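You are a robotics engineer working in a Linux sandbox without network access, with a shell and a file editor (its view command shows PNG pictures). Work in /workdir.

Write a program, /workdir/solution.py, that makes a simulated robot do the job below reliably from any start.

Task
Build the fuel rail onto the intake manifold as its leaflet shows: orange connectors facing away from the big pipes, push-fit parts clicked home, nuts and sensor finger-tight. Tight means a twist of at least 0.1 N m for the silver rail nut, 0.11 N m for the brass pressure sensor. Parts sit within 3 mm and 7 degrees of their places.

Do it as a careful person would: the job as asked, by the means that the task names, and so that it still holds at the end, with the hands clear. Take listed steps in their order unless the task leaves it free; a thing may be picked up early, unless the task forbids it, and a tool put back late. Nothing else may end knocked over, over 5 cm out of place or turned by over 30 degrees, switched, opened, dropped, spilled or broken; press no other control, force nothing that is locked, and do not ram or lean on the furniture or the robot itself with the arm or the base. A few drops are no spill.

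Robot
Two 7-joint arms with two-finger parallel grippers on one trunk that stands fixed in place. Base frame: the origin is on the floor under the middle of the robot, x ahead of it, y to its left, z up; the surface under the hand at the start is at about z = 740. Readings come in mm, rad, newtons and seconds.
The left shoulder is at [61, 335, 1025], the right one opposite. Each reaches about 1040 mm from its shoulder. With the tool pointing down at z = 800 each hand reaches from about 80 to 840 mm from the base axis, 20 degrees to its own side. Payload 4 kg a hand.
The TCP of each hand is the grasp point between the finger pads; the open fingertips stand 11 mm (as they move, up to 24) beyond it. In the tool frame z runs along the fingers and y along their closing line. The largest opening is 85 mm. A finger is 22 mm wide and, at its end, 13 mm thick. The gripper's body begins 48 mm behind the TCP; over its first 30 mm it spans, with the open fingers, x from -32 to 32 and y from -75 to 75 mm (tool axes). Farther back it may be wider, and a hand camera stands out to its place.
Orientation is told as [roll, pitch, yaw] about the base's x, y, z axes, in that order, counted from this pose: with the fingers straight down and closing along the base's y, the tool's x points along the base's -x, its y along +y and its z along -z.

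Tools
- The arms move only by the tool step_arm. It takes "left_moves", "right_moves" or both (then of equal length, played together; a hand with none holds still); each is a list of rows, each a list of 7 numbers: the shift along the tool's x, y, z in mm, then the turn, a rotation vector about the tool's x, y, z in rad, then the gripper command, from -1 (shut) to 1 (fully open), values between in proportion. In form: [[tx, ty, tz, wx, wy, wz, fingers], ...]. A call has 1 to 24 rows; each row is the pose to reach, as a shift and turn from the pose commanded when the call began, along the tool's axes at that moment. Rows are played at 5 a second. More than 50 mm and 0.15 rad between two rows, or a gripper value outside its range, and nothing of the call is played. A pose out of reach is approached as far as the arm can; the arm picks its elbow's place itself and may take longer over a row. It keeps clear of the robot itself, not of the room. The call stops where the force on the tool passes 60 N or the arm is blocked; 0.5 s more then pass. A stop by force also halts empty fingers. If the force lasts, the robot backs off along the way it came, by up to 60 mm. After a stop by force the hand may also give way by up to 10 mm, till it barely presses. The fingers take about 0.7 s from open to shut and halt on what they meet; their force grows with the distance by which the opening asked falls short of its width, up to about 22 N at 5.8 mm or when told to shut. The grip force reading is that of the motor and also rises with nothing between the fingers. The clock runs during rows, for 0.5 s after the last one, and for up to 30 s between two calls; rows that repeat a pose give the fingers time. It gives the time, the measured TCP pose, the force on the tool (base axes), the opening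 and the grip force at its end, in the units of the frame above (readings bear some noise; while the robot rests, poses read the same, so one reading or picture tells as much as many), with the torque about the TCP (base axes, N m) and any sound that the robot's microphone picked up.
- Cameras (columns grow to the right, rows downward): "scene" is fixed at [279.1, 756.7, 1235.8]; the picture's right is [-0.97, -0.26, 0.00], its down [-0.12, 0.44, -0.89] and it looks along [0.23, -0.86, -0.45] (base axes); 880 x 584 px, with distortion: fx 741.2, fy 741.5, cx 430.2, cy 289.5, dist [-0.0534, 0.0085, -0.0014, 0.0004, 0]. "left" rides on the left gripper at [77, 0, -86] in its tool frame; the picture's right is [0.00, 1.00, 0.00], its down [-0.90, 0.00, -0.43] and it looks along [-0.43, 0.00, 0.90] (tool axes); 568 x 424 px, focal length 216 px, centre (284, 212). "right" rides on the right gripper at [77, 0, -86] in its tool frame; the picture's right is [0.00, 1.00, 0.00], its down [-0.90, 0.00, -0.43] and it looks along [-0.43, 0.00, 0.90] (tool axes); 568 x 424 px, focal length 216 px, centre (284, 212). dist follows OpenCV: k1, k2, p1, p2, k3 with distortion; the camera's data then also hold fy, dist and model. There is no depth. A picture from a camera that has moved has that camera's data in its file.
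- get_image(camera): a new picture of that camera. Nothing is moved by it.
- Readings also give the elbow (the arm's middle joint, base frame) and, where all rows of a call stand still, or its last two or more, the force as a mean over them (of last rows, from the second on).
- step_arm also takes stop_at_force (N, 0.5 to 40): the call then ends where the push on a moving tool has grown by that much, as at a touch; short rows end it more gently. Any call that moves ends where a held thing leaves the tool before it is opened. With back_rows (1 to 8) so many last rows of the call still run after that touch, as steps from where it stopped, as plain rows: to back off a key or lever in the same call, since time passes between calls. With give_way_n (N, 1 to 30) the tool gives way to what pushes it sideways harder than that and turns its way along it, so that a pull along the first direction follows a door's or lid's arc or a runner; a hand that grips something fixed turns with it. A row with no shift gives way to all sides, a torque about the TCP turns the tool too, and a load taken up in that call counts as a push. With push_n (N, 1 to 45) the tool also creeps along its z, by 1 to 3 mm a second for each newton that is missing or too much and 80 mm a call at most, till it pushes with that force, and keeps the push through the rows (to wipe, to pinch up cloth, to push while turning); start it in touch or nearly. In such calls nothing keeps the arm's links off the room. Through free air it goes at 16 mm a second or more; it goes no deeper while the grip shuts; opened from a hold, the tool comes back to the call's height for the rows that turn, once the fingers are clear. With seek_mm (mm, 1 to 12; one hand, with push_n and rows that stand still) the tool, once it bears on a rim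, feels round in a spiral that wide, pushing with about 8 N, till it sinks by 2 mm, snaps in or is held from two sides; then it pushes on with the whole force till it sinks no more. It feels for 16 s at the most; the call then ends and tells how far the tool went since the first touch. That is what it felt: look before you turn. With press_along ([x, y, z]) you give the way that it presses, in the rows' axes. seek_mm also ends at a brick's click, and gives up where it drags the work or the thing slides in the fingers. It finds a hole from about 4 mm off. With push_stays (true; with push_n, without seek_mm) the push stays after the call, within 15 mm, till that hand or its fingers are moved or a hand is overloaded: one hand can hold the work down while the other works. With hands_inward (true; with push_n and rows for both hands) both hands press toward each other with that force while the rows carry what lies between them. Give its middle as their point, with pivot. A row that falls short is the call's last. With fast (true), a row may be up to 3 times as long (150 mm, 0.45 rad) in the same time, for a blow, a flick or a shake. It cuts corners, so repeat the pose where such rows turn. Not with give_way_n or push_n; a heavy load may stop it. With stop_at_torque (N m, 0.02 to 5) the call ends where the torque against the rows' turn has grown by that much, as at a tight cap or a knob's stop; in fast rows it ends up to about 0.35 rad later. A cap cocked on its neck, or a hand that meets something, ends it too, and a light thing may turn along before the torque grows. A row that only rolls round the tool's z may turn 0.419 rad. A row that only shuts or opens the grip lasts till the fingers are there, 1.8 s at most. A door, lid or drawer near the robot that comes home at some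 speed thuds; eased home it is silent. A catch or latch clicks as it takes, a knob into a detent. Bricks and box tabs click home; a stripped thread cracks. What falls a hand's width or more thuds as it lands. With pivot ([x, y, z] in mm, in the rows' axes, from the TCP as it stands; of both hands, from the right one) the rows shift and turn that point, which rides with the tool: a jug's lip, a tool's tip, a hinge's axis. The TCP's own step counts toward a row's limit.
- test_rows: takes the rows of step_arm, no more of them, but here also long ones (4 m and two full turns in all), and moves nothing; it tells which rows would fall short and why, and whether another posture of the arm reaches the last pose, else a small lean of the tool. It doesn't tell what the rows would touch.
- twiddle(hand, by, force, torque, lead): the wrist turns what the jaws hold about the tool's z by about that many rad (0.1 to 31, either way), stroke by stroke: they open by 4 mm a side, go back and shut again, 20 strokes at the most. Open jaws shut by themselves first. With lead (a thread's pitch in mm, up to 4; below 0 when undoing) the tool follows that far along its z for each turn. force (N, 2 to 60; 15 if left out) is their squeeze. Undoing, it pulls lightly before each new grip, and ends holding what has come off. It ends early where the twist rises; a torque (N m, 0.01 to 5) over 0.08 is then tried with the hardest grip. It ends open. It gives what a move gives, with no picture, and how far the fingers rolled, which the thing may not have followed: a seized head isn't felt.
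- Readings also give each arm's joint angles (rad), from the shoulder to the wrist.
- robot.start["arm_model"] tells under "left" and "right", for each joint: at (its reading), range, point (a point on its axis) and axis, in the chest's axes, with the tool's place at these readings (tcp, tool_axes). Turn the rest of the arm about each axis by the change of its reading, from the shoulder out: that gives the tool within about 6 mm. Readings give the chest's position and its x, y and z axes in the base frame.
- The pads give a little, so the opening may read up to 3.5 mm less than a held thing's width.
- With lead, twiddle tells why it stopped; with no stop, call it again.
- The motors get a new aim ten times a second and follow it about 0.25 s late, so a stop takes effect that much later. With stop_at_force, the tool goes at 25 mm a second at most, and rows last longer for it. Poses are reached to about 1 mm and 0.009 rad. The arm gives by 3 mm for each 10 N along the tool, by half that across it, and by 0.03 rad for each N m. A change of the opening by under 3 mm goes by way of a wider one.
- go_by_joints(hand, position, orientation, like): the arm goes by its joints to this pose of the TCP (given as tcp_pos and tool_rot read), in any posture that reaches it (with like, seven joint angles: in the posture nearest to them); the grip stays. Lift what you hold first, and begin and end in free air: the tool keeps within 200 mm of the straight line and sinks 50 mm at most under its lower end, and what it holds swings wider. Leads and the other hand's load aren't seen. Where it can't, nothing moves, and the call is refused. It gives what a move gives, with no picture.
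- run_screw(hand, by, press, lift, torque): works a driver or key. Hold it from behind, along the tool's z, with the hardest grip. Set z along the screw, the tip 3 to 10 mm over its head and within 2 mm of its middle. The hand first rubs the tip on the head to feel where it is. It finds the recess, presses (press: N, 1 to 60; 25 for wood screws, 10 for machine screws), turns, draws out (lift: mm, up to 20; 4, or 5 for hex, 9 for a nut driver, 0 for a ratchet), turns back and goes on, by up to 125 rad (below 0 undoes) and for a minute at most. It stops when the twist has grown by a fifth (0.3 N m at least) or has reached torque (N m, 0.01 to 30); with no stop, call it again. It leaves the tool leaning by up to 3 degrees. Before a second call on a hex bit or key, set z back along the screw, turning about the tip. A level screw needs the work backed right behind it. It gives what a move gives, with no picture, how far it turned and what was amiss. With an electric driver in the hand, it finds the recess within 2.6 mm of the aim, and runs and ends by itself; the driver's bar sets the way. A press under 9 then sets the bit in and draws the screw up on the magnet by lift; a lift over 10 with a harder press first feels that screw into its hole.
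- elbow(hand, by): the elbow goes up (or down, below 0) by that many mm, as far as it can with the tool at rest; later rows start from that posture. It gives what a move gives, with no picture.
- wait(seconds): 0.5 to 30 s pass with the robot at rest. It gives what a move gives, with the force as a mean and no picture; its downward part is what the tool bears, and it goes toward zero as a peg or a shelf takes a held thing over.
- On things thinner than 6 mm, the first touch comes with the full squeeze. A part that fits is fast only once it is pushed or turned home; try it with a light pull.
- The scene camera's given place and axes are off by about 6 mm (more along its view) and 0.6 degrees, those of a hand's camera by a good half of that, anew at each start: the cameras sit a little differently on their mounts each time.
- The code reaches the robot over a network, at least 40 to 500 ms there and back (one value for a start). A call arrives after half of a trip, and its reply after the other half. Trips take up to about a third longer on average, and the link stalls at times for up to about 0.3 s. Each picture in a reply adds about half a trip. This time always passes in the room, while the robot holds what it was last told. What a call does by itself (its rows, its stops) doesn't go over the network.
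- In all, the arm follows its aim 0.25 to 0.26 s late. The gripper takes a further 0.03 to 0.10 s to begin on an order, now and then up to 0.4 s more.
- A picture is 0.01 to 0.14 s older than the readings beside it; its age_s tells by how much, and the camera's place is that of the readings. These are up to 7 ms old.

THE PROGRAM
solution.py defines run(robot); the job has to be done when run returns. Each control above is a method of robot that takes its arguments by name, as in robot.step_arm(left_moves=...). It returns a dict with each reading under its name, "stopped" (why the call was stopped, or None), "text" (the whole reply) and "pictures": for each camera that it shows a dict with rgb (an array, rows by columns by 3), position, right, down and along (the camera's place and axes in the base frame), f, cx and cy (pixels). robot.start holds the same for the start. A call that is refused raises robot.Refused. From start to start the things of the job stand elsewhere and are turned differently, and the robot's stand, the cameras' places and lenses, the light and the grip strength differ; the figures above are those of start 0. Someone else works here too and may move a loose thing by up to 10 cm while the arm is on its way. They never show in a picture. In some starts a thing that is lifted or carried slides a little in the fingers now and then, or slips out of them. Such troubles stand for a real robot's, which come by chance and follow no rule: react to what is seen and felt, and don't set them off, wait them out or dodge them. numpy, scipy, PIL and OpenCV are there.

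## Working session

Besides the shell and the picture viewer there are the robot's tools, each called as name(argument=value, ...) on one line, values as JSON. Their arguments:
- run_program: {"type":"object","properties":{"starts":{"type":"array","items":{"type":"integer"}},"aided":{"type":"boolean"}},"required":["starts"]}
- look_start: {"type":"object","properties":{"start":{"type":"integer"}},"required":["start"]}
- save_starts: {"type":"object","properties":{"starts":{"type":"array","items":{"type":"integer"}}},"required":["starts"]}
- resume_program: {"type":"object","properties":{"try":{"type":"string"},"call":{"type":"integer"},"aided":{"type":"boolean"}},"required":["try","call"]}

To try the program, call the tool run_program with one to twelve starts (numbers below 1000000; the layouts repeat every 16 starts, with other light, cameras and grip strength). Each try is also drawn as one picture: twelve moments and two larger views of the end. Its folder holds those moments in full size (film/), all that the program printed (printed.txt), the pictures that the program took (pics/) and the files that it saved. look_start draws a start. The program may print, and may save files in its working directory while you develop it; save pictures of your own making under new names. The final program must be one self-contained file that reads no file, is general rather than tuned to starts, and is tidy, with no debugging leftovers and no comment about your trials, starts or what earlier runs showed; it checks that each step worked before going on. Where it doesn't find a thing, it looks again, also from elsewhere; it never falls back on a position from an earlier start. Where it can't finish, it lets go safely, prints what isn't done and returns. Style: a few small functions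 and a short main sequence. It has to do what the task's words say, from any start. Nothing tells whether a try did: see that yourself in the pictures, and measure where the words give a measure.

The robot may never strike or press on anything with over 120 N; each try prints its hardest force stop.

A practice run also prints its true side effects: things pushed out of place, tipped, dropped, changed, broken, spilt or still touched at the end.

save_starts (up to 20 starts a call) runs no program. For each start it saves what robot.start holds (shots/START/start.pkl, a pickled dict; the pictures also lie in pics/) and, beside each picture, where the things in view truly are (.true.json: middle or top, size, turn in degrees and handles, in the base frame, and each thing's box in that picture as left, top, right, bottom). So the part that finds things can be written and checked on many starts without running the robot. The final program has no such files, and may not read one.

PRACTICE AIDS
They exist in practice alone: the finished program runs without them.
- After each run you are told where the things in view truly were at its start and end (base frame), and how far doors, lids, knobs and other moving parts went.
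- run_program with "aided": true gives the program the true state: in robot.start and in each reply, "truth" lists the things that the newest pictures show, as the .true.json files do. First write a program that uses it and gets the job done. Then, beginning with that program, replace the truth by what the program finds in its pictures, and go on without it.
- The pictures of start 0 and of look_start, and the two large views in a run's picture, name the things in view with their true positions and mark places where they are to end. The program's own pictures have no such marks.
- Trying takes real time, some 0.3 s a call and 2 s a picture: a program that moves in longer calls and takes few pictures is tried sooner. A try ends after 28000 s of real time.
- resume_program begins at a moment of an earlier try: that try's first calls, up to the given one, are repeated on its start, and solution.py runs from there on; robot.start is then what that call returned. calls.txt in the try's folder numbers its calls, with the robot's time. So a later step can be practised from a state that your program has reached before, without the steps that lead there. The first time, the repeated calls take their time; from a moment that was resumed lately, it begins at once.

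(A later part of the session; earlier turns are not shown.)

```bash
cd /workdir && ls && cp -r src src_v9b && wc -l src/*.py && cat mk.sh final.sh
```

```text
dev
dump.py
final.sh
lg.sh
mk.sh
mon.txt
pics
runs
shots
show.py
sm.sh
solution.py
src
src_v1
src_v2
src_v3
src_v4
src_v5
src_v5a
src_v6
src_v7
src_v8
src_v9a
start0
  206 src/a_geometry.py
  126 src/b_models.py
  172 src/c_vision.py
  194 src/d_parts.py
   14 src/dev_log.py
  178 src/e_arm.py
  146 src/f_plan.py
  315 src/g_bench.py
  392 src/h_job.py
 1743 total
#!/bin/bash
# mk.sh extra.py... : dev build of solution.py
cat src/[a-y]_*.py src/dev_log.py "$@" > solution.py; python3 -m py_compile solution.py && rm -rf __pycache__
#!/bin/bash
# final.sh: the program without my logging
cat src/[a-y]_*.py | grep -v '#DEV' > ${1:-solution.py}; python3 -m py_compile ${1:-solution.py} && rm -rf __pycache__ /tmp/__pycache__
```

```bash
cd /workdir && cat src/a_geometry.py src/b_models.py src/c_vision.py
```

```text
"""Builds the fuel rail onto the intake manifold, as its leaflet shows.

Lengths are in mm, angles in rad, and a pose is a 4 x 4 matrix in the base frame. Every thing is a
list of rods and boxes, which serves to find it in the hand cameras and to keep the hands off it.
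"""
from collections import namedtuple
from contextlib import suppress
from functools import cache
from itertools import islice, product

import cv2
import numpy as np
from numpy import pi
from numpy.linalg import inv, norm
from scipy.optimize import least_squares
from scipy.spatial.transform import Rotation


class Trouble(Exception):
    """A step did not work out."""


class OutOfReach(Trouble):
    """An arm fell short of its goal."""


# ---------------------------------------------------------------- poses and solids

Piece = namedtuple("Piece", "pose half is_round bore colour has_edges", defaults=[True])


def frame(at=(0, 0, 0), turn=(0, 0, 0)):
    pose = np.eye(4)
    pose[:3, :3], pose[:3, 3] = Rotation.from_rotvec(turn).as_matrix(), at
    return pose


def frames(axes, angles):
    """Poses at the origin, one for each row of Euler angles."""
    poses = np.tile(np.eye(4), (len(angles), 1, 1))
    poses[:, :3, :3] = Rotation.from_euler(axes, angles).as_matrix()
    return poses


def apply(pose, points):
    return np.asarray(points, float) @ pose[:3, :3].T + pose[:3, 3]


def raised(pose, by):
    return frame((0, 0, by)) @ pose


def rotvec(pose):
    return Rotation.from_matrix(pose[:3, :3]).as_rotvec()


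def apart(first, second):
    return norm(first[:3, 3] - second[:3, 3])


def tilt(pose):
    return np.arccos(np.clip(pose[..., 2, 2], -1, 1))


def wrap(angle):
    return (angle + pi) % (2 * pi) - pi


def rod(colour, radius, low, high, x=0, y=0, bore=0):
    half = np.array([radius, radius, (high - low) / 2])
    return Piece(frame((x, y, (low + high) / 2)), half, True, bore, colour)


def box(colour, at, size, turn=(0, 0, 0)):
    return Piece(frame(at, turn), np.array(size) / 2, False, 0, colour)


def block(x0, x1, y0, y1, top):
    return box("", ((x0 + x1) / 2, (y0 + y1) / 2, top / 2), (x1 - x0, y1 - y0, top))


def placed(model, pose):
    return [piece._replace(pose=pose @ piece.pose) for piece in model]


def distances(points, pieces):
    """How far each piece is from each point; below 0 where the point is inside."""
    poses, half, is_round = (np.array([piece[k] for piece in pieces]) for k in range(3))
    local = (np.reshape(points, (1, -1, 3)) - poses[:, None, :3, 3]) @ poses[:, :3, :3]
    x, y, z = (abs(local[..., k]) - half[:, k, None] for k in range(3))
    x[is_round], y[is_round] = np.hypot(local[is_round, :, 0], local[is_round, :, 1]) - half[is_round, :1], -1e3
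    return np.sqrt(x.clip(0) ** 2 + y.clip(0) ** 2 + z.clip(0) ** 2) + np.maximum(np.maximum(x, y), z).clip(None, 0)


def near(points, pieces, reach):
    """The pieces within reach of any of the points."""
    return [piece for piece, gap in zip(pieces, distances(points, pieces).min(1)) if gap < reach] if pieces else []


def clearance(points, pieces):
    """The least distance between the points and the pieces, or 30 if it is more."""
    return distances(points, pieces).min(initial=30) if pieces else 30


def corners(piece):
    return apply(piece.pose, np.array(list(product((-1, 1), repeat=3))) * piece.half)


def crossing(starts, rays, piece):
    """At what multiples of the rays they enter and leave the piece."""
    start, ray, half = apply(inv(piece.pose), starts), rays @ piece.pose[:3, :3] + 1e-9, piece.half - 0.15
    ends = np.stack([(-half - start) / ray, (half - start) / ray])
    enter, leave = ends.min(0).max(-1), ends.max(0).min(-1)
    if piece.is_round:
        span = (ray[..., :2] ** 2).sum(-1)
        nearest = -(start * ray)[..., :2].sum(-1) / span
        chord = np.sqrt((nearest ** 2 - ((start[..., :2] ** 2).sum(-1) - half[0] ** 2) / span).clip(0))
        enter, leave = np.maximum(enter, nearest - chord), np.minimum(leave, nearest + chord)
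    return enter, leave


def hidden(points, eye, pieces):
    """Which points have a piece between them and the eye."""
    hit = np.zeros(len(points), bool)
    for piece in pieces:
        enter, leave = crossing(points, eye - points, piece)
        hit |= np.maximum(enter, 0) < np.minimum(leave, 1)
    return hit


class Relief:
    """How high the solids stand over each mm of the bench, once grown by each of some margins."""

    def __init__(self, solids, level, margins):
        self.corner, self.size = np.array([50, -700]), np.array([900, 1400])
        heights = np.zeros(self.size, np.float32)
        for piece in solids:
            cells = (corners(piece)[:, :2] - self.corner).round().astype(int).clip(0, self.size - 1)
            (x0, y0), (x1, y1) = cells.min(0), cells.max(0)
            feet = np.mgrid[x0:x1 + 1, y0:y1 + 1, :1].reshape(3, -1).T + (*self.corner, 0)
            enter, leave = crossing(feet, np.array([0, 0, 1]), piece)
            patch = heights[x0:x1 + 1, y0:y1 + 1]
            patch[:] = np.maximum(patch, (leave * (enter < leave)).reshape(patch.shape))
        discs = (np.uint8(np.hypot(*np.mgrid[-r:r + 1, -r:r + 1]) < r + 0.4) for r in margins)
        grown = [cv2.dilate(heights, disc).ravel() + r for disc, r in zip(discs, margins)]
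        self.heights = np.maximum(grown, np.float32(level + 0.7))

    def lack(self, points):
        """For each margin, how far each point would have to rise to keep it."""
        x, y = ((points[:, k] - (self.corner[k] - 0.5)).astype(int) for k in (0, 1))
        return self.heights.take(x * self.size[1] + y, 1, mode="clip") - points[:, 2]


def skin(pieces, gap):
    """Points all over the pieces, about `gap` apart; each with its normal and its piece's number."""
    def spread(low, high):
        return np.linspace(low, high, int((high - low) / gap) + 2)

    found = []
    for number, piece in enumerate(pieces):
        x, y, z = piece.half
        if piece.is_round:
            circles = [(x, h, 0) for h in spread(-z, z)]
            circles += [(r, s * z, s) for r in spread(piece.bore, x)[:-1] for s in (-1, 1)]
            faces = [(r * np.cos(a), r * np.sin(a), h, np.cos(a) * (not s), np.sin(a) * (not s), s)
                     for r, h, s in circles for a in spread(-pi * r, pi * r)[1:] / max(r, 1)]
        else:
            faces = [(*point, *(np.eye(3)[k] * np.sign(point[k])))
                     for point in product(spread(-x, x), spread(-y, y), spread(-z, z))
                     for k in range(3) if abs(point[k]) == piece.half[k]]
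        faces = np.array(faces)
        found.append(np.c_[apply(piece.pose, faces[:, :3]), faces[:, 3:] @ piece.pose[:3, :3].T, [number] * len(faces)])
    found = np.vstack(found)
    return found[distances(found[:, :3], pieces).min(0) > -0.1]


def line(start, end):
    """Points along an edge, each with the edge's direction."""
    length = norm(end - start)
    count = int(np.clip(length / 2.3, 2, 40))
    points = start + np.outer((np.arange(count) + 0.5) / count, end - start)
    return np.c_[points, np.tile((end - start) / length, (count, 1))]


def ring(radius, height):
    angle = np.linspace(0, 2 * pi, int(np.clip(radius * 4, 4, 36)), endpoint=False)
    c, s = np.cos(angle), np.sin(angle)
    return np.c_[radius * c, radius * s, height + 0 * c, -s, c, 0 * c]


def outline(piece, eye):
    """The edges of a piece as they would show from the eye."""
    radius, _, half = piece.half
    if piece.is_round:
        x, y, _ = apply(inv(piece.pose), eye)
        edges = [ring(r, z) for r in (radius, piece.bore) if r for z in (-half, half)]
        for angle in np.arctan2(y, x) + np.arccos(min(1, radius / np.hypot(x, y))) * np.array([-1, 1]):
            top = np.array([radius * np.cos(angle), radius * np.sin(angle), half])
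            edges.append(line(top * [1, 1, -1], top))
    else:
        edges = [line(np.roll([-1, a, b], k) * piece.half, np.roll([1, a, b], k) * piece.half)
                 for k, a, b in product(range(3), (-1, 1), (-1, 1))]
    edges = np.vstack(edges)
    return np.c_[apply(piece.pose, edges[:, :3]), edges[:, 3:] @ piece.pose[:3, :3].T]


# ---------------------------------------------------------------- the things

# The manifold's and the rail's x runs along them, their y towards the big pipes.
BOSSES, STUDS, NIPPLES, PORTS, STUD_Y = (-144, -48, 48, 144), (-96, 96), (-152, 152), (-40, 35), 34
MANIFOLD = [box("silver", (0, 26, 4), (368, 88, 8)),
            *(rod("silver", 14, 8, 28, x, bore=9.7) for x in BOSSES),
            *(rod("silver", 22, 8, 52, x, 42, bore=18) for x in BOSSES),
            *(rod("silver", 9.5, 8, 65, x, STUD_Y) for x in STUDS),
            *(rod("silver", 4, 65, 125, x, STUD_Y) for x in STUDS)]
RAIL = [*placed([rod("steel", 10, -167, 167)], frame(turn=(0, pi / 2, 0))),
        *(rod("steel", 10.7, -22, -6, x) for x in BOSSES),
        *(rod("steel", 10, 5, 20, x, bore=5.6) for x in PORTS),
        *(rod("steel", 3.9, 8, 30, x) for x in NIPPLES),
        *(box("steel", (x, 23, 8), (22, 46, 3.4)) for x in STUDS),
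        *(rod("steel", 4.5, 9.5, 9.8, x, STUD_Y) for x in STUDS)]
# The rolls at which a toppled rail rests: on its tabs, upside down and on its back. Let go at one of
# the second set, it comes to rest upright or on its tabs.
TOPPLED_ROLLS, RIGHTING_ROLLS = (-0.63, -2.69, pi / 2), (0, 0.4, -0.63, -1, -1.35)
# The bench's frame lies on its top, under the rack, with x towards the wall.
RACK_HOLES, RACK_TOP = (-85.2, -25.3, 27.8, 77.8, 127.8, 177.8), 27
RACK = [rod("silver", 5.5, RACK_TOP - 0.1, RACK_TOP, 0, y) for y in RACK_HOLES]
# Rack, rail stand, ledge and leaflets; then the stations to the left and right, and their small kit.
FIXTURES = [block(-14, 14, -111, 201, RACK_TOP), block(178, 202, -167, 173, 4),
            *(rod("", 6, 4, 24, 190, y) for y in (-141, 147)), *(rod("", 4, 4, 40, 210, y) for y in (-93, 99)),
            *(block(202, 218, y - 10, y + 10, 4) for y in (-93, 99)),
            block(285, 400, -700, 700, 81), box("", (420, 0, 220), (100, 1400, 400), (0, 0.4, 0)),
            block(-80, -49, 368, 600, 45), rod("", 55, 0, 55, 100, 450),
            block(88, 211, -280, -252, 35), rod("", 7, 35, 85, 110, -266), rod("", 10, 35, 132, 187, -266),
            block(66, 237, -520, -318, 10), block(78, 230, -500, -337, 79), block(137, 163, -337, -316, 36),
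            block(100, 235, -480, -370, 210)]
KIT = [rod("", 23, 0, 14, 89, 305), rod("", 13, 0, 17, 0, 308), rod("", 6, 0, 20, -66, 308),
       *(rod("", 14, 0, 44, 2, y) for y in (-267, -320, -374)),
       *(rod("", 7, 0, 12, -74, y) for y in (-266, -312, -359))]
# The pale strips round the mat.
BORDERS = [block(-400, -115, -700, 700, 1), block(275, 285, -700, 700, 1),
           block(-115, 275, 212, 240, 1), block(-115, 275, -235, -210, 1)]

# A small part's z runs from its foot to its top, as it sits when fitted.
PARTS = {
    "spacer": [rod("brown", 9, 0, 40, bore=4.7)],
    "grommet": [rod("black", 8.75, 0, 15, bore=5.3)],
    "injector": [box("orange", (0, -13.1, 49.8), (12.3, 17.4, 9.6), (-0.44, 0, 0)), rod("silver", 4.75, 0, 22),
                 rod("silver", 8.5, 22, 38), rod("black", 8.5, 38, 60), rod("black", 5, 60, 76),
                 rod("green", 6, 69.5, 72.5), box("black", (0, -21, 53.5), (9.4, 0.4, 6), (-0.44, 0, 0))],
    "nut": [rod("silver", 7, 2, 11, bore=4), rod("silver", 8.5, 0, 2)],
    "damper": [rod("red", 15, 12.5, 29), rod("red", 17, 20.5, 23.5), rod("silver", 4.7, 0, 9.3),
               rod("red", 9, 10, 32)._replace(has_edges=False), rod("red", 3, 9.3, 33)._replace(has_edges=False)],
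    "sensor": [rod("brass", 12, 9, 20), rod("brass", 4.7, 0, 9), rod("black", 9, 20, 32),
               rod("black", 7, 32, 41, bore=5)],
    "cap": [rod("yellow", 8, 16, 18), rod("yellow", 6.5, 0, 16, bore=4)]}
MODELS = {"manifold": MANIFOLD, "rail": RAIL, **PARTS}
# The slants at which a part comes to rest, and the patches that give it away: colour, radius, height.
RESTS = {"spacer": (0, pi / 2), "grommet": (0, pi / 2), "injector": (0, pi / 2), "nut": (0, pi, 1.7),
         "damper": (0, pi, 1.4), "sensor": (0, pi, 1.75), "cap": (0, pi, 1.5)}
PATCHES = {"spacer": [("brown", 9, 30), ("brown", 9, 12)], "grommet": [("black", 9, 10)], "nut": [("silver", 7, 8)],
           "injector": [("orange", 6, 11), ("orange", 6, 53), ("black", 9, 16)], "damper": [("red", 15, 20)],
           "sensor": [("brass", 11, 16), ("black", 8, 32)], "cap": [("yellow", 8, 12)]}
# Ranges of hue (degrees), saturation and value, once the picture is balanced on the blue mat.
COLOURS = {"brown": (5, 25, 0.35, 1, 25, 200), "red": (-12, 7, 0.38, 1, 60, 255),
           "orange": (14, 30, 0.45, 1, 95, 255), "brass": (35, 50, 0.32, 1, 40, 255),
           "yellow": (50, 66, 0.36, 1, 70, 255), "green": (125, 165, 0.4, 1, 40, 255),
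           "black": (-180, 180, 0, 1, 0, 92), "silver": (-180, 180, 0, 0.17, 85, 255)}


def grip(height, width, depth=5, x=0, turn=(0, 0, 0), spins=()):
    """A round stretch for the pads: its frame, its width, and how far the tips reach past it."""
    return frame((x, 0, height), turn), width, depth, spins


def endwise(length):
    return grip(length / 2, length, turn=(pi / 2, 0, 0), spins=(0, pi))


# The best grips come first. Beyond the first FIRM ones, the part would swing if it were turned up.
FIRM = 3
GRIPS = {"spacer": [grip(28, 18), grip(18, 18), endwise(40)], "grommet": [grip(13.5, 18), grip(9, 18), endwise(15)],
         "cap": [grip(16, 16), endwise(18)], "nut": [grip(8.5, 15), endwise(11)], "damper": [grip(21, 34), endwise(33)],
         "sensor": [grip(16, 25), grip(28, 18), endwise(41)],
         "injector": [grip(50, 17, spins=(-pi / 2, pi / 2)), grip(30, 17), endwise(76), grip(73, 12), grip(9, 10)],
         "rail": [grip(0, 20, 10, -2, (0, pi / 2, 0)), *(grip(16, 20, x=x) for x in PORTS)]}

# The leaflet's steps in order. For each kind: its seats on the manifold, how far above its seat it first
# meets its mate, below what height it has surely gone in, by how much it is lowered a row, and what holds it.
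Step = namedtuple("Step", "seats entry inside pace fastening")
STEPS = {"spacer": Step([(x, STUD_Y, 65) for x in STUDS], 61, 4, 2.5, "weight"),
         "grommet": Step([(x, 0, 21) for x in BOSSES], 7, 3.7, 1.5, "weight"),
         "injector": Step([(x, 0, 14) for x in BOSSES], 22, 10, 1.5, "click"),
         "rail": Step([(0, 0, 100.5)], 21, 3, 0.8, "weight"),
         "nut": Step([(x, STUD_Y, 109.5) for x in STUDS], 17, 13, 1.5, "thread"),
         "damper": Step([(PORTS[0], 0, 111.5)], 9, 5, 1.5, "click"),
         "sensor": Step([(PORTS[1], 0, 111)], 10, 6.5, 1.5, "thread"),
         "cap": Step([(x, 0, 114.5) for x in NIPPLES], 17, 8, 1.5, "click")}
KEYED, PITCH, TIGHT = ("injector", "rail"), 1.25, 0.18


@cache
def body(kind):
    """Points all over a thing, in its own frame."""
    return skin(MODELS[kind], 3 if kind in PARTS else 6)[:, :3]


def middle(kind, pose):
    return apply(pose, (0, 0, (body(kind)[:, 2].min() + body(kind)[:, 2].max()) / 2))


CAMERA = (77, 0, -86)


@cache
def hand_model(width):
    """The hand in its tool frame: pads, fingers, knuckles, outer links, the fingers' ribs, body, wrist and camera."""
    tip, side = fingertip(width), width / 2
    pair = [((0, side + 3.5, tip - 19), (22, 7, 38)), ((0, side + 6.5, tip - 24), (21, 13, 38)),
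            ((0, side + 14, tip - 52), (38, 32, 30)), ((0, 52, -70), (34, 48, 72)),
            ((0, side + 16, 2.3 * tip - 56), (10, 10, 16)), ((0, side + 29, 2.3 * tip - 70), (10, 18, 20))]
    return [*(box("black", np.multiply(at, (1, s, 1)), size) for at, size in pair for s in (-1, 1)),
            box("black", (0, 0, -70), (60, 80, 50)), box("black", (-42, 0, -100), (26, 36, 44)),
            rod("black", 47, -340, -95), box("black", (72, 0, -147), (80, 48, 134)),
            box("black", (55, 0, -155), (60, 92, 34))]


def fingertip(width):
    """How far the fingertips stand beyond the TCP at this opening."""
    return 24 - 0.93 * (57 - np.sqrt(57 ** 2 - (width / 2 - 5) ** 2))


# ---------------------------------------------------------------- pictures and edges

class View:
    """A hand camera's picture with the place it was taken from."""

    def __init__(self, picture, mount, hand):
        self.told = frame(picture["position"])
        self.told[:3, :3] = np.transpose([picture[key] for key in ("right", "down", "along")])
        self.focal, self.centre = picture["f"], np.array([picture["cx"], picture["cy"]]) - 0.5
        self.rgb, self.hand = picture["rgb"], hand
        self.toned = 16 * np.sqrt(self.rgb.astype(np.float32))
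        self.colours = colour_shares(self.rgb)
        self.remount(mount)
        self.clear = np.zeros(self.rgb.shape[:2], np.uint8)
        self.clear[2:-50, 2:-2] = 1
        for piece in hand[:8]:
            pixels = self.project(corners(piece._replace(half=piece.half + 0.6)))
            cv2.fillConvexPoly(self.clear, cv2.convexHull(pixels.round().astype(np.int32)), 0)

    def remount(self, mount):
        self.pose = self.told @ mount
        self.eye = self.pose[:3, 3]

    def project(self, points):
        local = (points - self.eye.astype(points.dtype)) @ self.pose[:3, :3].astype(points.dtype)
        return local[..., :2] / np.maximum(local[..., 2:], 5) * self.focal + self.centre.astype(points.dtype)


def colour_shares(rgb):
    """For each named colour, a picture of how well each pixel matches it, from 0 to 255."""
    pixels = rgb.astype(np.float32)
    red, green, blue = cv2.split(pixels)
    mat = pixels[(blue > 1.35 * red) & (blue > 1.12 * green) & (blue > 90)]
    if len(mat) > 2000:
        pixels *= np.float32([96, 122, 154] / np.median(mat, 0))
    hue, saturation, value = cv2.split(cv2.cvtColor(pixels, cv2.COLOR_RGB2HSV))
    value, shares = np.minimum(value, 255), {}
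    for name, (h0, h1, s0, s1, v0, v1) in COLOURS.items():
        off = [(abs((hue - (h0 + h1) / 2 + 180) % 360 - 180) - (h1 - h0) / 2) / 6,
               (s0 - saturation) / 0.08, (saturation - s1) / 0.08, (v0 - value) / 25, (value - v1) / 25]
        shares[name] = (255 * np.clip(1 - np.max(off, 0), 0, 1)).astype(np.uint8)
    return shares


def sample(image, pixels):
    """The image's values at a two-dimensional array of pixels; 0 outside it."""
    return cv2.remap(image, pixels.astype(np.float32), None, cv2.INTER_LINEAR)


def match(view, edges, reach):
    """For each model edge point, the picture's edge within reach: pixel, normal and strength."""
    pixel = view.project(edges[:, :3])
    along = view.project(edges[:, :3] + 0.1 * edges[:, 3:]) - pixel
    normal = along[:, ::-1] * [1, -1] / (norm(along, axis=1)[:, None] + 1e-9)
    steps = np.arange(-reach - 1, reach + 1.01, 0.5)
    profile = sample(view.toned, pixel[:, None] + steps[:, None] * normal[:, None])
    slope, steps = norm(profile[:, 2:] - profile[:, :-2], axis=2), steps[2:-2]
    left, middle, right = slope[:, :-2], slope[:, 1:-1], slope[:, 2:]
    peak = middle * (middle >= left) * (middle >= right)
    best = np.arange(len(pixel)), (np.sqrt(peak) * np.exp(-0.7 * (steps / reach) ** 2)).argmax(1)
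    offset = steps[best[1]] + 0.25 * np.clip(((right - left) / (2 * middle - left - right + 1e-6))[best], -1, 1)
    return pixel + offset[:, None] * normal, normal, np.clip((peak[best] - 4) / 20, 0, 1)


def sightings(model, pose, views, reach, others=()):
    """Per view: the model's visible edge points, in its own frame, and their matches."""
    pieces, found = placed(model, pose), []
    for view in views:
        edges = np.vstack([outline(piece, view.eye) for piece in pieces if piece.has_edges])
        edges = edges[sample(view.clear, view.project(edges[None, :, :3]))[0] > 0]
        edges = edges[~hidden(edges[:, :3], view.eye, [*pieces, *others])]
        if len(edges) > 5:
            found.append((view, apply(inv(pose), edges[:, :3]), *match(view, edges, reach)))
    return found


def misses(found, pose):
    """By how many pixels the model at this pose misses each matched edge."""
    return np.concatenate([((view.project(apply(pose, points)) - pixel) * normal).sum(1)
                           for view, points, pixel, normal, _ in found])


def refine(model, pose, views, doubt, about=None, others=(), reaches=(4, 3, 2, 1.5)):
    """Fits a pose to the pictures' edges; returns it with the share of edges that agree.

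    `doubt` is how far it may be off, in shifts along and turns round the axes of the pose `about`."""
    def moved(x):
        return about @ frame(*np.reshape(x * doubt, (2, 3))) @ inv(about) @ pose

    x, about = np.zeros(6), pose if about is None else about
    for reach in reaches:
        found = sightings(model, moved(x), views, reach, others)
        if not found:
            return pose, 0
        strength, miss = np.concatenate([f[-1] for f in found]), misses(found, moved(x))
        slopes = np.transpose([misses(found, moved(x + e)) - miss for e in 1e-3 * np.eye(6)]) / 1e-3
        step = np.zeros(6)
        for _ in range(8):
            weighted = slopes.T * strength / (1 + ((miss + slopes @ step) / (0.3 * reach)) ** 2)
            step = -np.linalg.solve(weighted @ slopes + np.eye(6), weighted @ miss + x)
        x = x + step
    return moved(x), strength @ (abs(miss + slopes @ step) < 0.8) / (len(miss) + 8)


# ---------------------------------------------------------------- things known by their holes

def floor_plan(bench, height):
    """A grid of points over the work top, 1 mm apart, at this height."""
    x, y = np.mgrid[-170:300, -400:400]
    return np.float32(np.dstack([x, y, np.full(x.shape, height)]) + bench[:3, 3])


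def hole_map(views, plan, radius):
    """How much each point of the plan looks like a dark hole in a bright face."""
    total = count = 0
    for view in views:
        pixels = view.project(plan)
        light, seen = np.log(sample(view.toned.mean(2), pixels) + 10), sample(view.clear, pixels)
        for angle in np.arange(12) * pi / 6:
            outer, inner = (cv2.warpAffine(light, np.c_[np.eye(2), r * np.array([np.cos(angle), np.sin(angle)])],
                                           light.shape[::-1]) for r in (radius + 2, radius - 2))
            total = total + np.clip((outer - inner) / 0.15, -1, 1) * seen / 12
        count = count + seen
    return cv2.GaussianBlur(total / np.maximum(count, 1).astype(np.float32), (0, 0), 1)


def peaks(heat, plan, least):
    """The points of the plan where the heat peaks, hottest first."""
    tops = (heat == cv2.dilate(heat, np.ones((9, 9)))) & (heat > least)
    return plan[tops][np.argsort(-heat[tops])].astype(float)


def find_by_holes(groups, views, bench, height, slack=3, yaws=np.arange(-pi, pi, 0.008)):
    """The level pose that best explains groups of holes, each (height, radius, places); and its score."""
    plan = floor_plan(bench, height)
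    heats = [hole_map(views, floor_plan(bench, height + top), radius) for top, radius, _ in groups]
    turns = Rotation.from_euler("z", yaws[:, None]).as_matrix()[:, :2, :2]
    origins = np.vstack([peaks(heat, plan, 0.3)[:40, None, :2] - turns @ place
                         for heat, (_, _, places) in zip(heats, groups) for place in places])
    if not len(origins):
        return bench, 0
    score = np.mean([sample(cv2.dilate(heat, np.ones((slack, slack))) + 0.1 * heat,
                            (origins + turns @ place - plan[0, 0, :2])[..., ::-1])
                     for heat, (_, _, places) in zip(heats, groups) for place in places], 0)
    best = np.unravel_index(score.argmax(), score.shape)
    return frame((*origins[best], plan[0, 0, 2]), (0, 0, yaws[best[1]])), score[best]


def calibrate(views, bench):
    """From views of the rack: the camera's true seat on its mount, the bench's pose, and the share of the
    holes' edges that agree."""
    def settle(x):
        for view in views:
            view.remount(frame(x[:3], x[3:6]))
        return bench @ frame(x[6:9], (0, 0, x[9]))

    plan, found = floor_plan(bench, RACK_TOP), []
    for view in views:
        spots = peaks(hole_map([view], plan, 5.5), plan, 0.55)
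        for hole in np.array([(0, y, RACK_TOP) for y in RACK_HOLES]):
            gaps = norm(apply(bench, hole) - spots, axis=1)
            if gaps.min(initial=99) < 20:
                found.append((view, np.array([hole, hole]), view.project(spots[gaps.argmin()]), np.eye(2), np.ones(2)))
    x, doubt = np.zeros(10), np.array([4, 4, 6, 0.007, 0.007, 0.007, 20, 20, 3, 0.1])
    for scale, reach in ((5, 0), (1.5, 2.5), (0.7, 2), (0.7, 1.5), (0.7, 0)):
        if len(found) < 3:
            return np.eye(4), bench, 0
        strength = np.concatenate([f[-1] for f in found])
        x = least_squares(lambda x: np.r_[strength * scale * np.arctan(misses(found, settle(x)) / scale), x / doubt], x,
                          x_scale=doubt).x
        found = sightings(RACK, settle(x), views, reach) if reach else found
    return frame(x[:3], x[3:6]), settle(x), strength @ (abs(misses(found, settle(x))) < 0.8) / len(strength)
```

```bash
cd /workdir && cat src/d_parts.py src/e_arm.py
```

```text
# ---------------------------------------------------------------- things known by their colours

DICE = np.random.default_rng(0)
DIRECTIONS = Rotation.random(200, DICE).apply([0, 0, 1])
CONNECTOR = np.array([point for point in skin(PARTS["injector"], 1.5) if point[6] == 0])


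class Likeness:
    """Tells how well the colours in pictures fit a kind of part at given poses."""

    def __init__(self, kind):
        model, self.groups = MODELS[kind], []
        points, grown = DICE.permutation(skin(model, 1.2)), [piece._replace(half=piece.half + 1.4) for piece in model]
        colours = np.array([model[int(number)].colour for number in points[:, 6]])
        shares = {name: np.mean(colours == name) ** 0.4 for name in sorted(set(colours))}
        for name, share in shares.items():
            share /= sum(shares.values())
            on, normal = np.hsplit(points[colours == name][:int(200 * share), :6], 2)
            around = on + 2.2 * normal
            shown = np.array([(normal @ way).clip(0) * ~hidden(on + 0.1 * normal, 1e4 * way, model)
                              for way in DIRECTIONS])
            beside = np.array([~hidden(around - 200 * way, 1e4 * way, grown) for way in DIRECTIONS])
            shown, beside = (seen / (seen.sum(1, keepdims=True) + 1) for seen in (shown, beside))
            weights, unseen = np.c_[shown, -0.6 * beside] * share / 255, share * (1 - shown.sum(1)) / 2
            self.groups.append((name, np.float32(np.vstack([on, around]).T), np.float32(weights), unseen))

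    def __call__(self, poses, views):
        total = 0
        for view in views:
            seen, (column, row) = np.float32(inv(view.pose) @ poses), view.centre.tolist()
            way = (np.einsum("nij,ni->nj", seen[:, :3, :3], seen[:, :3, 3]) @ DIRECTIONS.T).argmin(1)
            for name, points, weights, unseen in self.groups:
                x, y, z = (seen[:, :3, :3] @ points + seen[:, :3, 3:]).transpose(1, 0, 2)
                scale = view.focal / np.maximum(z, 5)
                pixels = np.stack([x * scale + column, y * scale + row], -1)
                total += (sample(view.colours[name], pixels) * weights[way]).sum(1) + unseen[way]
        return total / len(views)


likeness = cache(Likeness)


def resting(kind, places, level):
    """Poses that touch the level, from rows of: x and y of the first piece, yaw, slant and roll."""
    poses = frames("ZYZ", places[:, 2:])
    poses[:, :2, 3] = places[:, :2] - poses[:, :2, :3] @ MODELS[kind][0].pose[:3, 3]
    poses[:, 2, 3] = level - (poses[:, 2, :3] @ body(kind).T).min(1) + 5 * (kind == "injector") * poses[:, 2, 2] ** 8
    return poses


def search(kind, spot, views, level):
    """Poses near the spot whose colours fit: the best at each slant of rest, and the best that lean on
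    something. Each comes with whether it leans."""
    long, rests = kind == "injector", RESTS[kind]
    starts = np.array([(group, *spot[:2], yaw, slant, roll) for group, slant in enumerate([*rests, 0.6, 1.35, 1.8, 2.4])
                       for yaw in np.arange(0, 2 * pi, 0.4 if long else 0.8) for roll in (0, pi)[:1 + long]])
    group, x = starts[:, 0], starts[:, 1:]
    for size, kept in zip((1, 0.8, 0.7, 0.6, 0.5, 0.4, 0.3, 0.25, 0.2, 0.1), (8, 5, 3, 2, 2, 2, 1, 1, 1, 1)):
        steps = DICE.normal(0, size * np.array([5, 5, 0.3, 0.3, 0.5 * long]), (24, *x.shape))
        steps *= DICE.random(steps.shape) < 0.7
        steps[0], steps[:, group < len(rests), 3:] = 0, 0
        fits = likeness(kind)(resting(kind, (x + steps).reshape(-1, 5), level), views).reshape(24, -1)
        x, fits = (x + steps)[fits.argmax(0), np.arange(len(x))], fits.max(0)
        order, least = np.argsort(-fits), fits.max() - 0.15 - 0.4 * size
        keep = [k for g in set(group) for k in order[group[order] == g][:kept] if fits[k] > least]
        x, fits, group = x[keep], fits[keep], group[keep]
        if fits.max() < 0.4 - 0.25 * size:
            return []
    return list(zip(resting(kind, x, level), group >= len(rests)))


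def best_roll(pose, views):
    """An injector's pose, turned round its axis till the connector best covers what is orange."""
    poses, score = pose @ frames("z", np.arange(0, 2 * pi, 0.02)[:, None]), 0
    points, normals = (CONNECTOR[:, k:k + 3] @ poses[:, :3, :3].transpose(0, 2, 1) for k in (0, 3))
    points += pose[:3, 3]
    for view in views:
        pixels, rays = view.project(points), view.eye - points
        areas = (normals * rays).sum(2).clip(0) / norm(rays, axis=2) ** 3 * sample(view.clear, pixels)
        areas[areas > 0] *= ~hidden(points[areas > 0], view.eye, placed(PARTS["injector"][3:6], pose))
        score += (areas * (sample(np.maximum(view.colours["orange"], view.colours["brown"]), pixels) - 127.0)).sum(1)
    return poses[np.argmax(score)]


def polish(kind, pose, views, others, doubt):
    """Refines a part's pose; returns it with how well both its edges and its colours fit."""
    def rolled(pose):
        return best_roll(pose, views) if kind == "injector" and tilt(pose) < 0.5 else pose

    about = frame(middle(kind, pose))
    pose, agreement = refine(PARTS[kind], rolled(pose), views, np.array(doubt), about, others, (2.5, 1.5, 1.5))
    pose = rolled(pose)
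    if kind in ("spacer", "grommet") and pose[2, 2] < 0:
        pose = pose @ frame((0, 0, body(kind)[:, 2].max()), (pi, 0, 0))
    return pose, agreement * likeness(kind)(pose[None], views)[0].clip(0) ** 0.5


def fittest(found):
    """Of pairs of a pose and its fit, the best."""
    return max(found, key=lambda pair: pair[1])


def views_on(spot, views, others):
    """The views that show the spot, the nearest ones with a free sight first."""
    around = spot + 12 * np.array([(0, 0, 0), (1, 0, 0), (-1, 0, 0), (0, 1, 0), (0, -1, 0)])
    return sorted((view for view in views if sample(view.clear, view.project(around)[None]).all()),
                  key=lambda view: norm(view.eye - spot) + 200 * hidden(spot[None], view.eye, others)[0])


def locate(kind, spot, views, others, level, is_thorough=False):
    """The best pose for a part of this kind at the spot, and its fit."""
    def judged(pose, leans):
        turn = 0.15 if leans or kind == "injector" else 0.003
        pose, fit = polish(kind, pose, views, others, (2, 2, 1 if turn > 0.1 else 0.4, turn, turn, 0.15))
        points = apply(pose, body(kind)[body(kind)[:, 2] > 25 * (kind == "injector")])
        sunk, covered = -clearance(points, others), hidden(points, spot + (0, 0, 1000), others).mean()
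        oddness = leans * (0.16 if abs(pose[2, 2]) > 0.97 else 0.06) + 0.04 * (tilt(pose) > 2.5)
        return pose, fit - oddness - 0.05 * max(sunk - 2, 0) - 0.3 * covered

    if not (views := views_on(spot, views, others)):
        return frame(spot), 0
    views, jolts = (views, 150) if is_thorough else (views[:4], 0)
    sights = [spot + share * (view.eye - spot) for view in views for share in (0, 0.2, 0.4)]
    others = near([*sights, (*spot[:2], level)], others, 50)
    upright = [(resting(kind, np.array([(*spot[:2], 0, 0, 0)]), level)[0], False)] * (kind != "injector")
    best = fittest([(frame(spot), 0), *(judged(*start) for start in upright + search(kind, spot, views, level))])
    for size in np.linspace(1, 0.2, jolts):
        if 0.15 < best[1] < 0.55:
            about = frame(middle(kind, best[0]))
            pose = about @ frame(*DICE.normal(0, size * np.array([[2.5], [0.7]]), (2, 3))) @ inv(about) @ best[0]
            best = fittest([best, judged(raised(pose, level - apply(pose, body(kind))[:, 2].min()), True)])
    return best


def locate_by_seat(kind, seat, views, others):
    """The best pose and fit for a part that stands in or on its seat, or sits cocked in it."""
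    spot = middle(kind, seat)
    if not (views := views_on(spot, views, others)[:4]):
        return seat, 0
    cocks = (frame(spot + (0, 0, 2.5), 0.45 * np.array([np.cos(a), np.sin(a), 0])) for a in np.arange(8) * pi / 4)
    starts = [(raised(seat, height), (0.4, 0.4, 2, 0.03, 0.03, 0.2)) for height in range(0, STEPS[kind].entry + 3, 3)]
    starts += [(cock @ frame(-spot) @ seat, (1, 1, 1, 0.15, 0.15, 0.2)) for cock in cocks]
    return fittest(polish(kind, pose, views, near(spot, others, 100), doubt) for pose, doubt in starts)


def patches(kind, views, floor):
    """For each telling colour of the part, the spots over the floor's points where it shows in about
    that size, the clearest first."""
    for colour, radius, height in PATCHES[kind]:
        plan, total, count = floor + np.float32([0, 0, height]), 0, 1e-20
        for view in views:
            pixels = view.project(plan)
            weight = sample(view.clear, pixels) * (((plan - np.float32(view.eye))[..., :2] ** 2).sum(2) + 4e4) ** -2
            total, count = total + sample(view.colours[colour], pixels) * weight / 255, count + weight
        heat, wide = (cv2.GaussianBlur(total / count, (0, 0), k * radius) for k in (0.7, 1.6))
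        if kind == "nut":
            heat += 0.6 * hole_map(views, floor + np.float32([0, 0, 11]), 4)
        yield peaks(heat - 0.8 * wide, plan, 0.1 if colour in ("black", "silver") else 0.04)


def unexplained_silver(view, solids):
    """For each pixel: above 0 where it shows silver that none of the solids accounts for, below 0 where
    it shows none."""
    pixels = np.mgrid[2:view.rgb.shape[1]:4, 2:view.rgb.shape[0]:4].T
    ends = apply(view.pose, 900 * np.dstack([(pixels - view.centre) / view.focal, np.ones(pixels.shape[:2])]))
    known = hidden(ends.reshape(-1, 3), view.eye, [piece._replace(half=piece.half + 3) for piece in solids])
    most = np.float32(np.where(known, 40, 255)).reshape(pixels.shape[:2]).repeat(4, 0).repeat(4, 1)
    return view.clear * np.minimum(view.colours["silver"] * np.float32(1.5) - 127, most)


def search_rail(views, bench, solids):
    """Poses for a rail that may lie any way up on the solids; each is the best of its sort by colour."""
    def lying(rows):
        poses = frames("ZYX", rows[:, 2:])
        poses[:, :2, 3] = rows[:, :2] + bench[:2, 3]
        points = some @ poses[:, :3, :3].transpose(0, 2, 1) + poses[:, None, :3, 3]
        poses[:, 2, 3] = np.sort(relief.lack(points.reshape(-1, 3)).reshape(len(rows), -1))[:, -6]
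        return poses

    for view in views:
        view.colours["steel"] = unexplained_silver(view, solids + placed(BORDERS, bench))
    relief, some = Relief(solids, bench[2, 3], [0]), DICE.permutation(body("rail"))[:400]
    rows = DICE.uniform((-100, -150, -pi, 0, -pi), (280, 150, pi, 0, pi), (8000, 5))
    for size, kept in zip(np.geomspace(2, 0.1, 12), (100, 60, 40, *[30] * 6, 25, 20, 16)):
        rows = rows[np.argsort(-likeness("rail")(lying(rows), views))]
        sorts = np.c_[rows[:, :2], rows[:, 2::2] % (2 * pi)] // (50, 300, 0.8, 0.5)
        best = rows[np.sort(np.unique(sorts, axis=0, return_index=True)[1])[:kept]]
        steps = DICE.normal(0, size * np.array([8, 15, 0.1, 0.03, 0.4]), (30, *best.shape))
        steps *= DICE.random(steps.shape) < 0.6
        steps[0], steps[1:6, :, 2], steps[1:6, :, 4] = 0, pi, DICE.uniform(-pi, pi, (5, len(best)))
        rows = (best + steps).reshape(-1, 5)
    return lying(best)


# ---------------------------------------------------------------- the arms

NO_LOAD = np.empty((0, 3))


def tool(at, yaw, lean=(0, 0)):
    """A tool pose: fingers down, camera towards `yaw`, then the wrist leant towards x and y."""
    return frame(at, (-lean[1], lean[0], 0)) @ frame(turn=(0, 0, yaw)) @ frame(turn=(pi, 0, 0))


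def heading(poses):
    camera = poses[..., :2, 0] + poses[..., :2, 2] * poses[..., 2, :1] / (1.000001 - poses[..., 2, 2:3])
    return np.arctan2(camera[..., 1], camera[..., 0])


def tool_terms(pose):
    """The arguments of tool() for this pose, in one row."""
    return np.r_[pose[:3, 3], heading(pose), -pose[:2, 2] * (pi - tilt(pose)) / (norm(pose[:2, 2]) + 1e-12)]


@cache
def hand_skin(*widths):
    """Points all over the hand at these openings."""
    return np.vstack([skin(model[part], gap)[:, :3] for model in map(hand_model, widths)
                      for part, gap in ((slice(4), 2.5), (slice(4, 12), 5), (slice(12, None), 10))])


class Arm:
    HAND, POSTURE = 310, [-0.45, 0.12, 0, 1.68, 0, 1.34, 0.47]

    def __init__(self, robot, side):
        self.robot, self.side, self.sign = robot, side, 1 if side == "left" else -1
        self.shoulder = np.array([60, 335 * self.sign, 1025])
        self.home = tool((380, 490 * self.sign, 1060), 0)
        self.mount, self.opening, self.heard = np.eye(4), 85, ""
        self.note(robot.start)

    def note(self, reply, aim=None):
        """Takes in a reply. The aim that rows count from is drawn towards the pose measured."""
        def reading(name):
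            return reply[f"{self.side}_{name}"]

        self.pose = frame(reading("tcp_pos"))
        turn = Rotation.from_euler("xyz", reading("tool_rot")) * Rotation.from_euler("y", pi)
        self.pose[:3, :3] = turn.as_matrix()
        self.width, self.joints = reading("gripper_width"), reading("joint angles")
        self.heard += str(reply.get("heard"))
        if aim is None or reply["stopped"] or "out of reach" in reply["text"] or apart(aim, self.pose) > 6:
            self.aim = self.pose
        else:
            error = inv(aim) @ self.pose
            self.aim = aim @ frame(0.3 * error[:3, 3], 0.3 * rotvec(error))
        log_reply(self, reply)  #DEV
        return reply

    def call(self, control, **arguments):
        try:
            return control(**arguments)
        except self.robot.Refused as refusal:
            raise Trouble(f"the robot refused: {refusal}") from refusal

    def is_parked(self):
        return apart(self.pose, self.home) < 15

    def is_holding(self):
        return self.opening == 0 and self.width > 4

    def stretch(self, poses):
        """From the shoulder to the wrist."""
        return poses[..., :3, 3] - self.HAND * poses[..., :3, 2] - self.shoulder

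    def bearing(self, poses):
        return np.arctan2(self.stretch(poses)[..., 1], self.stretch(poses)[..., 0])

    def strain(self, poses):
        """How awkward poses are for this arm; infinite where they are out of reach."""
        length, bearing = norm(self.stretch(poses), axis=-1), self.bearing(poses)
        twist = abs(wrap(heading(poses) - bearing))
        within = (length > 300) & (length < 710) & (bearing * self.sign > -1.2)
        within &= twist < 2.75 - 0.4 * (pi - tilt(poses))
        return np.where(within, 0.04 * twist ** 2 + ((length - 480) / 400) ** 2 + ((length - 500) / 260) ** 4, np.inf)

    def eased(self, pose):
        """The pose, with the wrist leant towards the shoulder as far as the arm's length asks."""
        for _ in range(30):
            if norm(self.stretch(pose)) < 718:
                break
            axis = np.cross(pose[:3, 2], self.stretch(pose))
            pose = pose @ frame(turn=0.015 * axis @ pose[:3, :3] / norm(axis))
        return pose

    def path(self, goals, step):
        """Poses from here through the goals in straight lines, turning the way the wrist allows."""
        def unwound(pose, middle):
            terms = tool_terms(pose)
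            terms[3] = middle + wrap(terms[3] - middle)
            return terms

        path = [unwound(self.aim, self.bearing(self.aim) - self.sign * self.joints[6])]
        for goal in map(self.eased, goals):
            change = unwound(goal, self.bearing(goal)) - path[-1]
            count = int(max(norm(change[:3]) / step, (abs(change[3]) + norm(change[4:])) / 0.13)) + 1
            path += list(np.linspace(path[-1], path[-1] + change, count + 1)[1:])
        return [tool(terms[:3], terms[3], terms[4:]) for terms in path[1:]]

    def play(self, poses, **options):
        steps = [inv(self.aim) @ pose for pose in poses]
        rows = [[*map(float, (*step[:3, 3], *rotvec(step), self.opening / 42.5 - 1))] for step in steps]
        return self.note(self.call(self.robot.step_arm, **{f"{self.side}_moves": rows}, **options), poses[-1])

    def go(self, *goals, step=45, **options):
        """Moves through the goals; returns why it stopped early, if it did."""
        path = self.path(goals, step)
        for first in range(0, len(path), 24):
            reply = self.play(path[first:first + 24], **options)
            if reply["stopped"] or "out of reach" in reply["text"]:
                return reply["stopped"] or "out of reach"

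    def feel(self, goal, force, step=5):
        """Moves slowly till the push grows by this force; returns how far above the goal it ends."""
        stopped = self.go(goal, step=step, stop_at_force=force)
        if stopped and "force" not in stopped:
            raise Trouble(stopped)
        return self.pose[2, 3] - goal[2, 3]

    def vantage(self, pose, relief, load=NO_LOAD):
        """The pose, raised till the hand, at any opening, and its load have room."""
        pose = self.eased(pose)
        return raised(pose, relief.lack(apply(pose, np.vstack([hand_skin(0, 40, 85), load]))).max(initial=0))

    def travel(self, goal, relief, load=NO_LOAD):
        """Goes up, across and down to the goal, as low as the relief allows for the hand and its load.
        The hand crosses upright, since a leaning one may flip the wrist over."""
        points = np.vstack([hand_skin(round(self.width)), load])
        for is_retry in (False, True):
            if is_retry or not (len(load) or -1.4 < self.joints[2] < 0.8):
                self.unwind()
            way = [self.aim, goal]
            if apart(*way) > 60 or norm(rotvec(inv(self.aim) @ goal)) > 0.2:
                way[1:1] = [tool(pose[:3, 3], heading(pose)) for pose in way if tilt(pose) < pi - 0.25]
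            height = max(pose[2, 3] + relief.lack(apply(pose, points)).max() for pose in self.path(way, 15))
            way = [raised(pose, max(height - pose[2, 3], 0)) for pose in way] + [goal]
            turns = [pose for last, pose in zip([self.aim, *way], way) if norm(pose - last) > 0.05]
            stopped = self.go(*np.repeat(turns, 2, 0), step=25 if is_retry or len(load) else 45)
            if stopped and stopped != "out of reach":
                raise Trouble(f"the {self.side} hand did not get through: {stopped}")
            if apart(self.pose, goal) < 6:
                return
        raise OutOfReach(f"the {self.side} hand fell short")

    def unwind(self):
        """Goes home and takes the usual posture there, with the elbow up and the wrist bent down."""
        log("UNWIND", self.side, self.joints)  #DEV
        self.go(raised(self.aim, self.home[2, 3] - self.aim[2, 3]))
        self.go(self.home)
        self.note(self.call(self.robot.go_by_joints, hand=self.side, position=self.home[:3, 3].tolist(),
                            orientation=[0, 0, pi], like=self.POSTURE))

    def grip(self, opening):
        if opening != self.opening:
            self.opening, aim = opening, self.aim
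            self.play([aim])
            self.aim = aim

    def twiddle(self, angle):
        """Screws on what is between the fingers; tells whether it came tight."""
        reply = self.note(self.call(self.robot.twiddle, hand=self.side, by=angle, lead=PITCH, torque=TIGHT))
        self.opening = self.width
        return "torque asked for" in str(reply["stopped"])

    def look(self):
        reply = self.robot.get_image(camera=self.side)
        picture, self.heard = reply["pictures"][self.side], self.heard + str(reply.get("heard"))
        reply.get("heard") and log("  HEARD IN LOOK", reply["heard"])  #DEV
        log_view(self, picture)  #DEV
        return View(picture, self.mount, placed(hand_model(self.width), self.pose))
```

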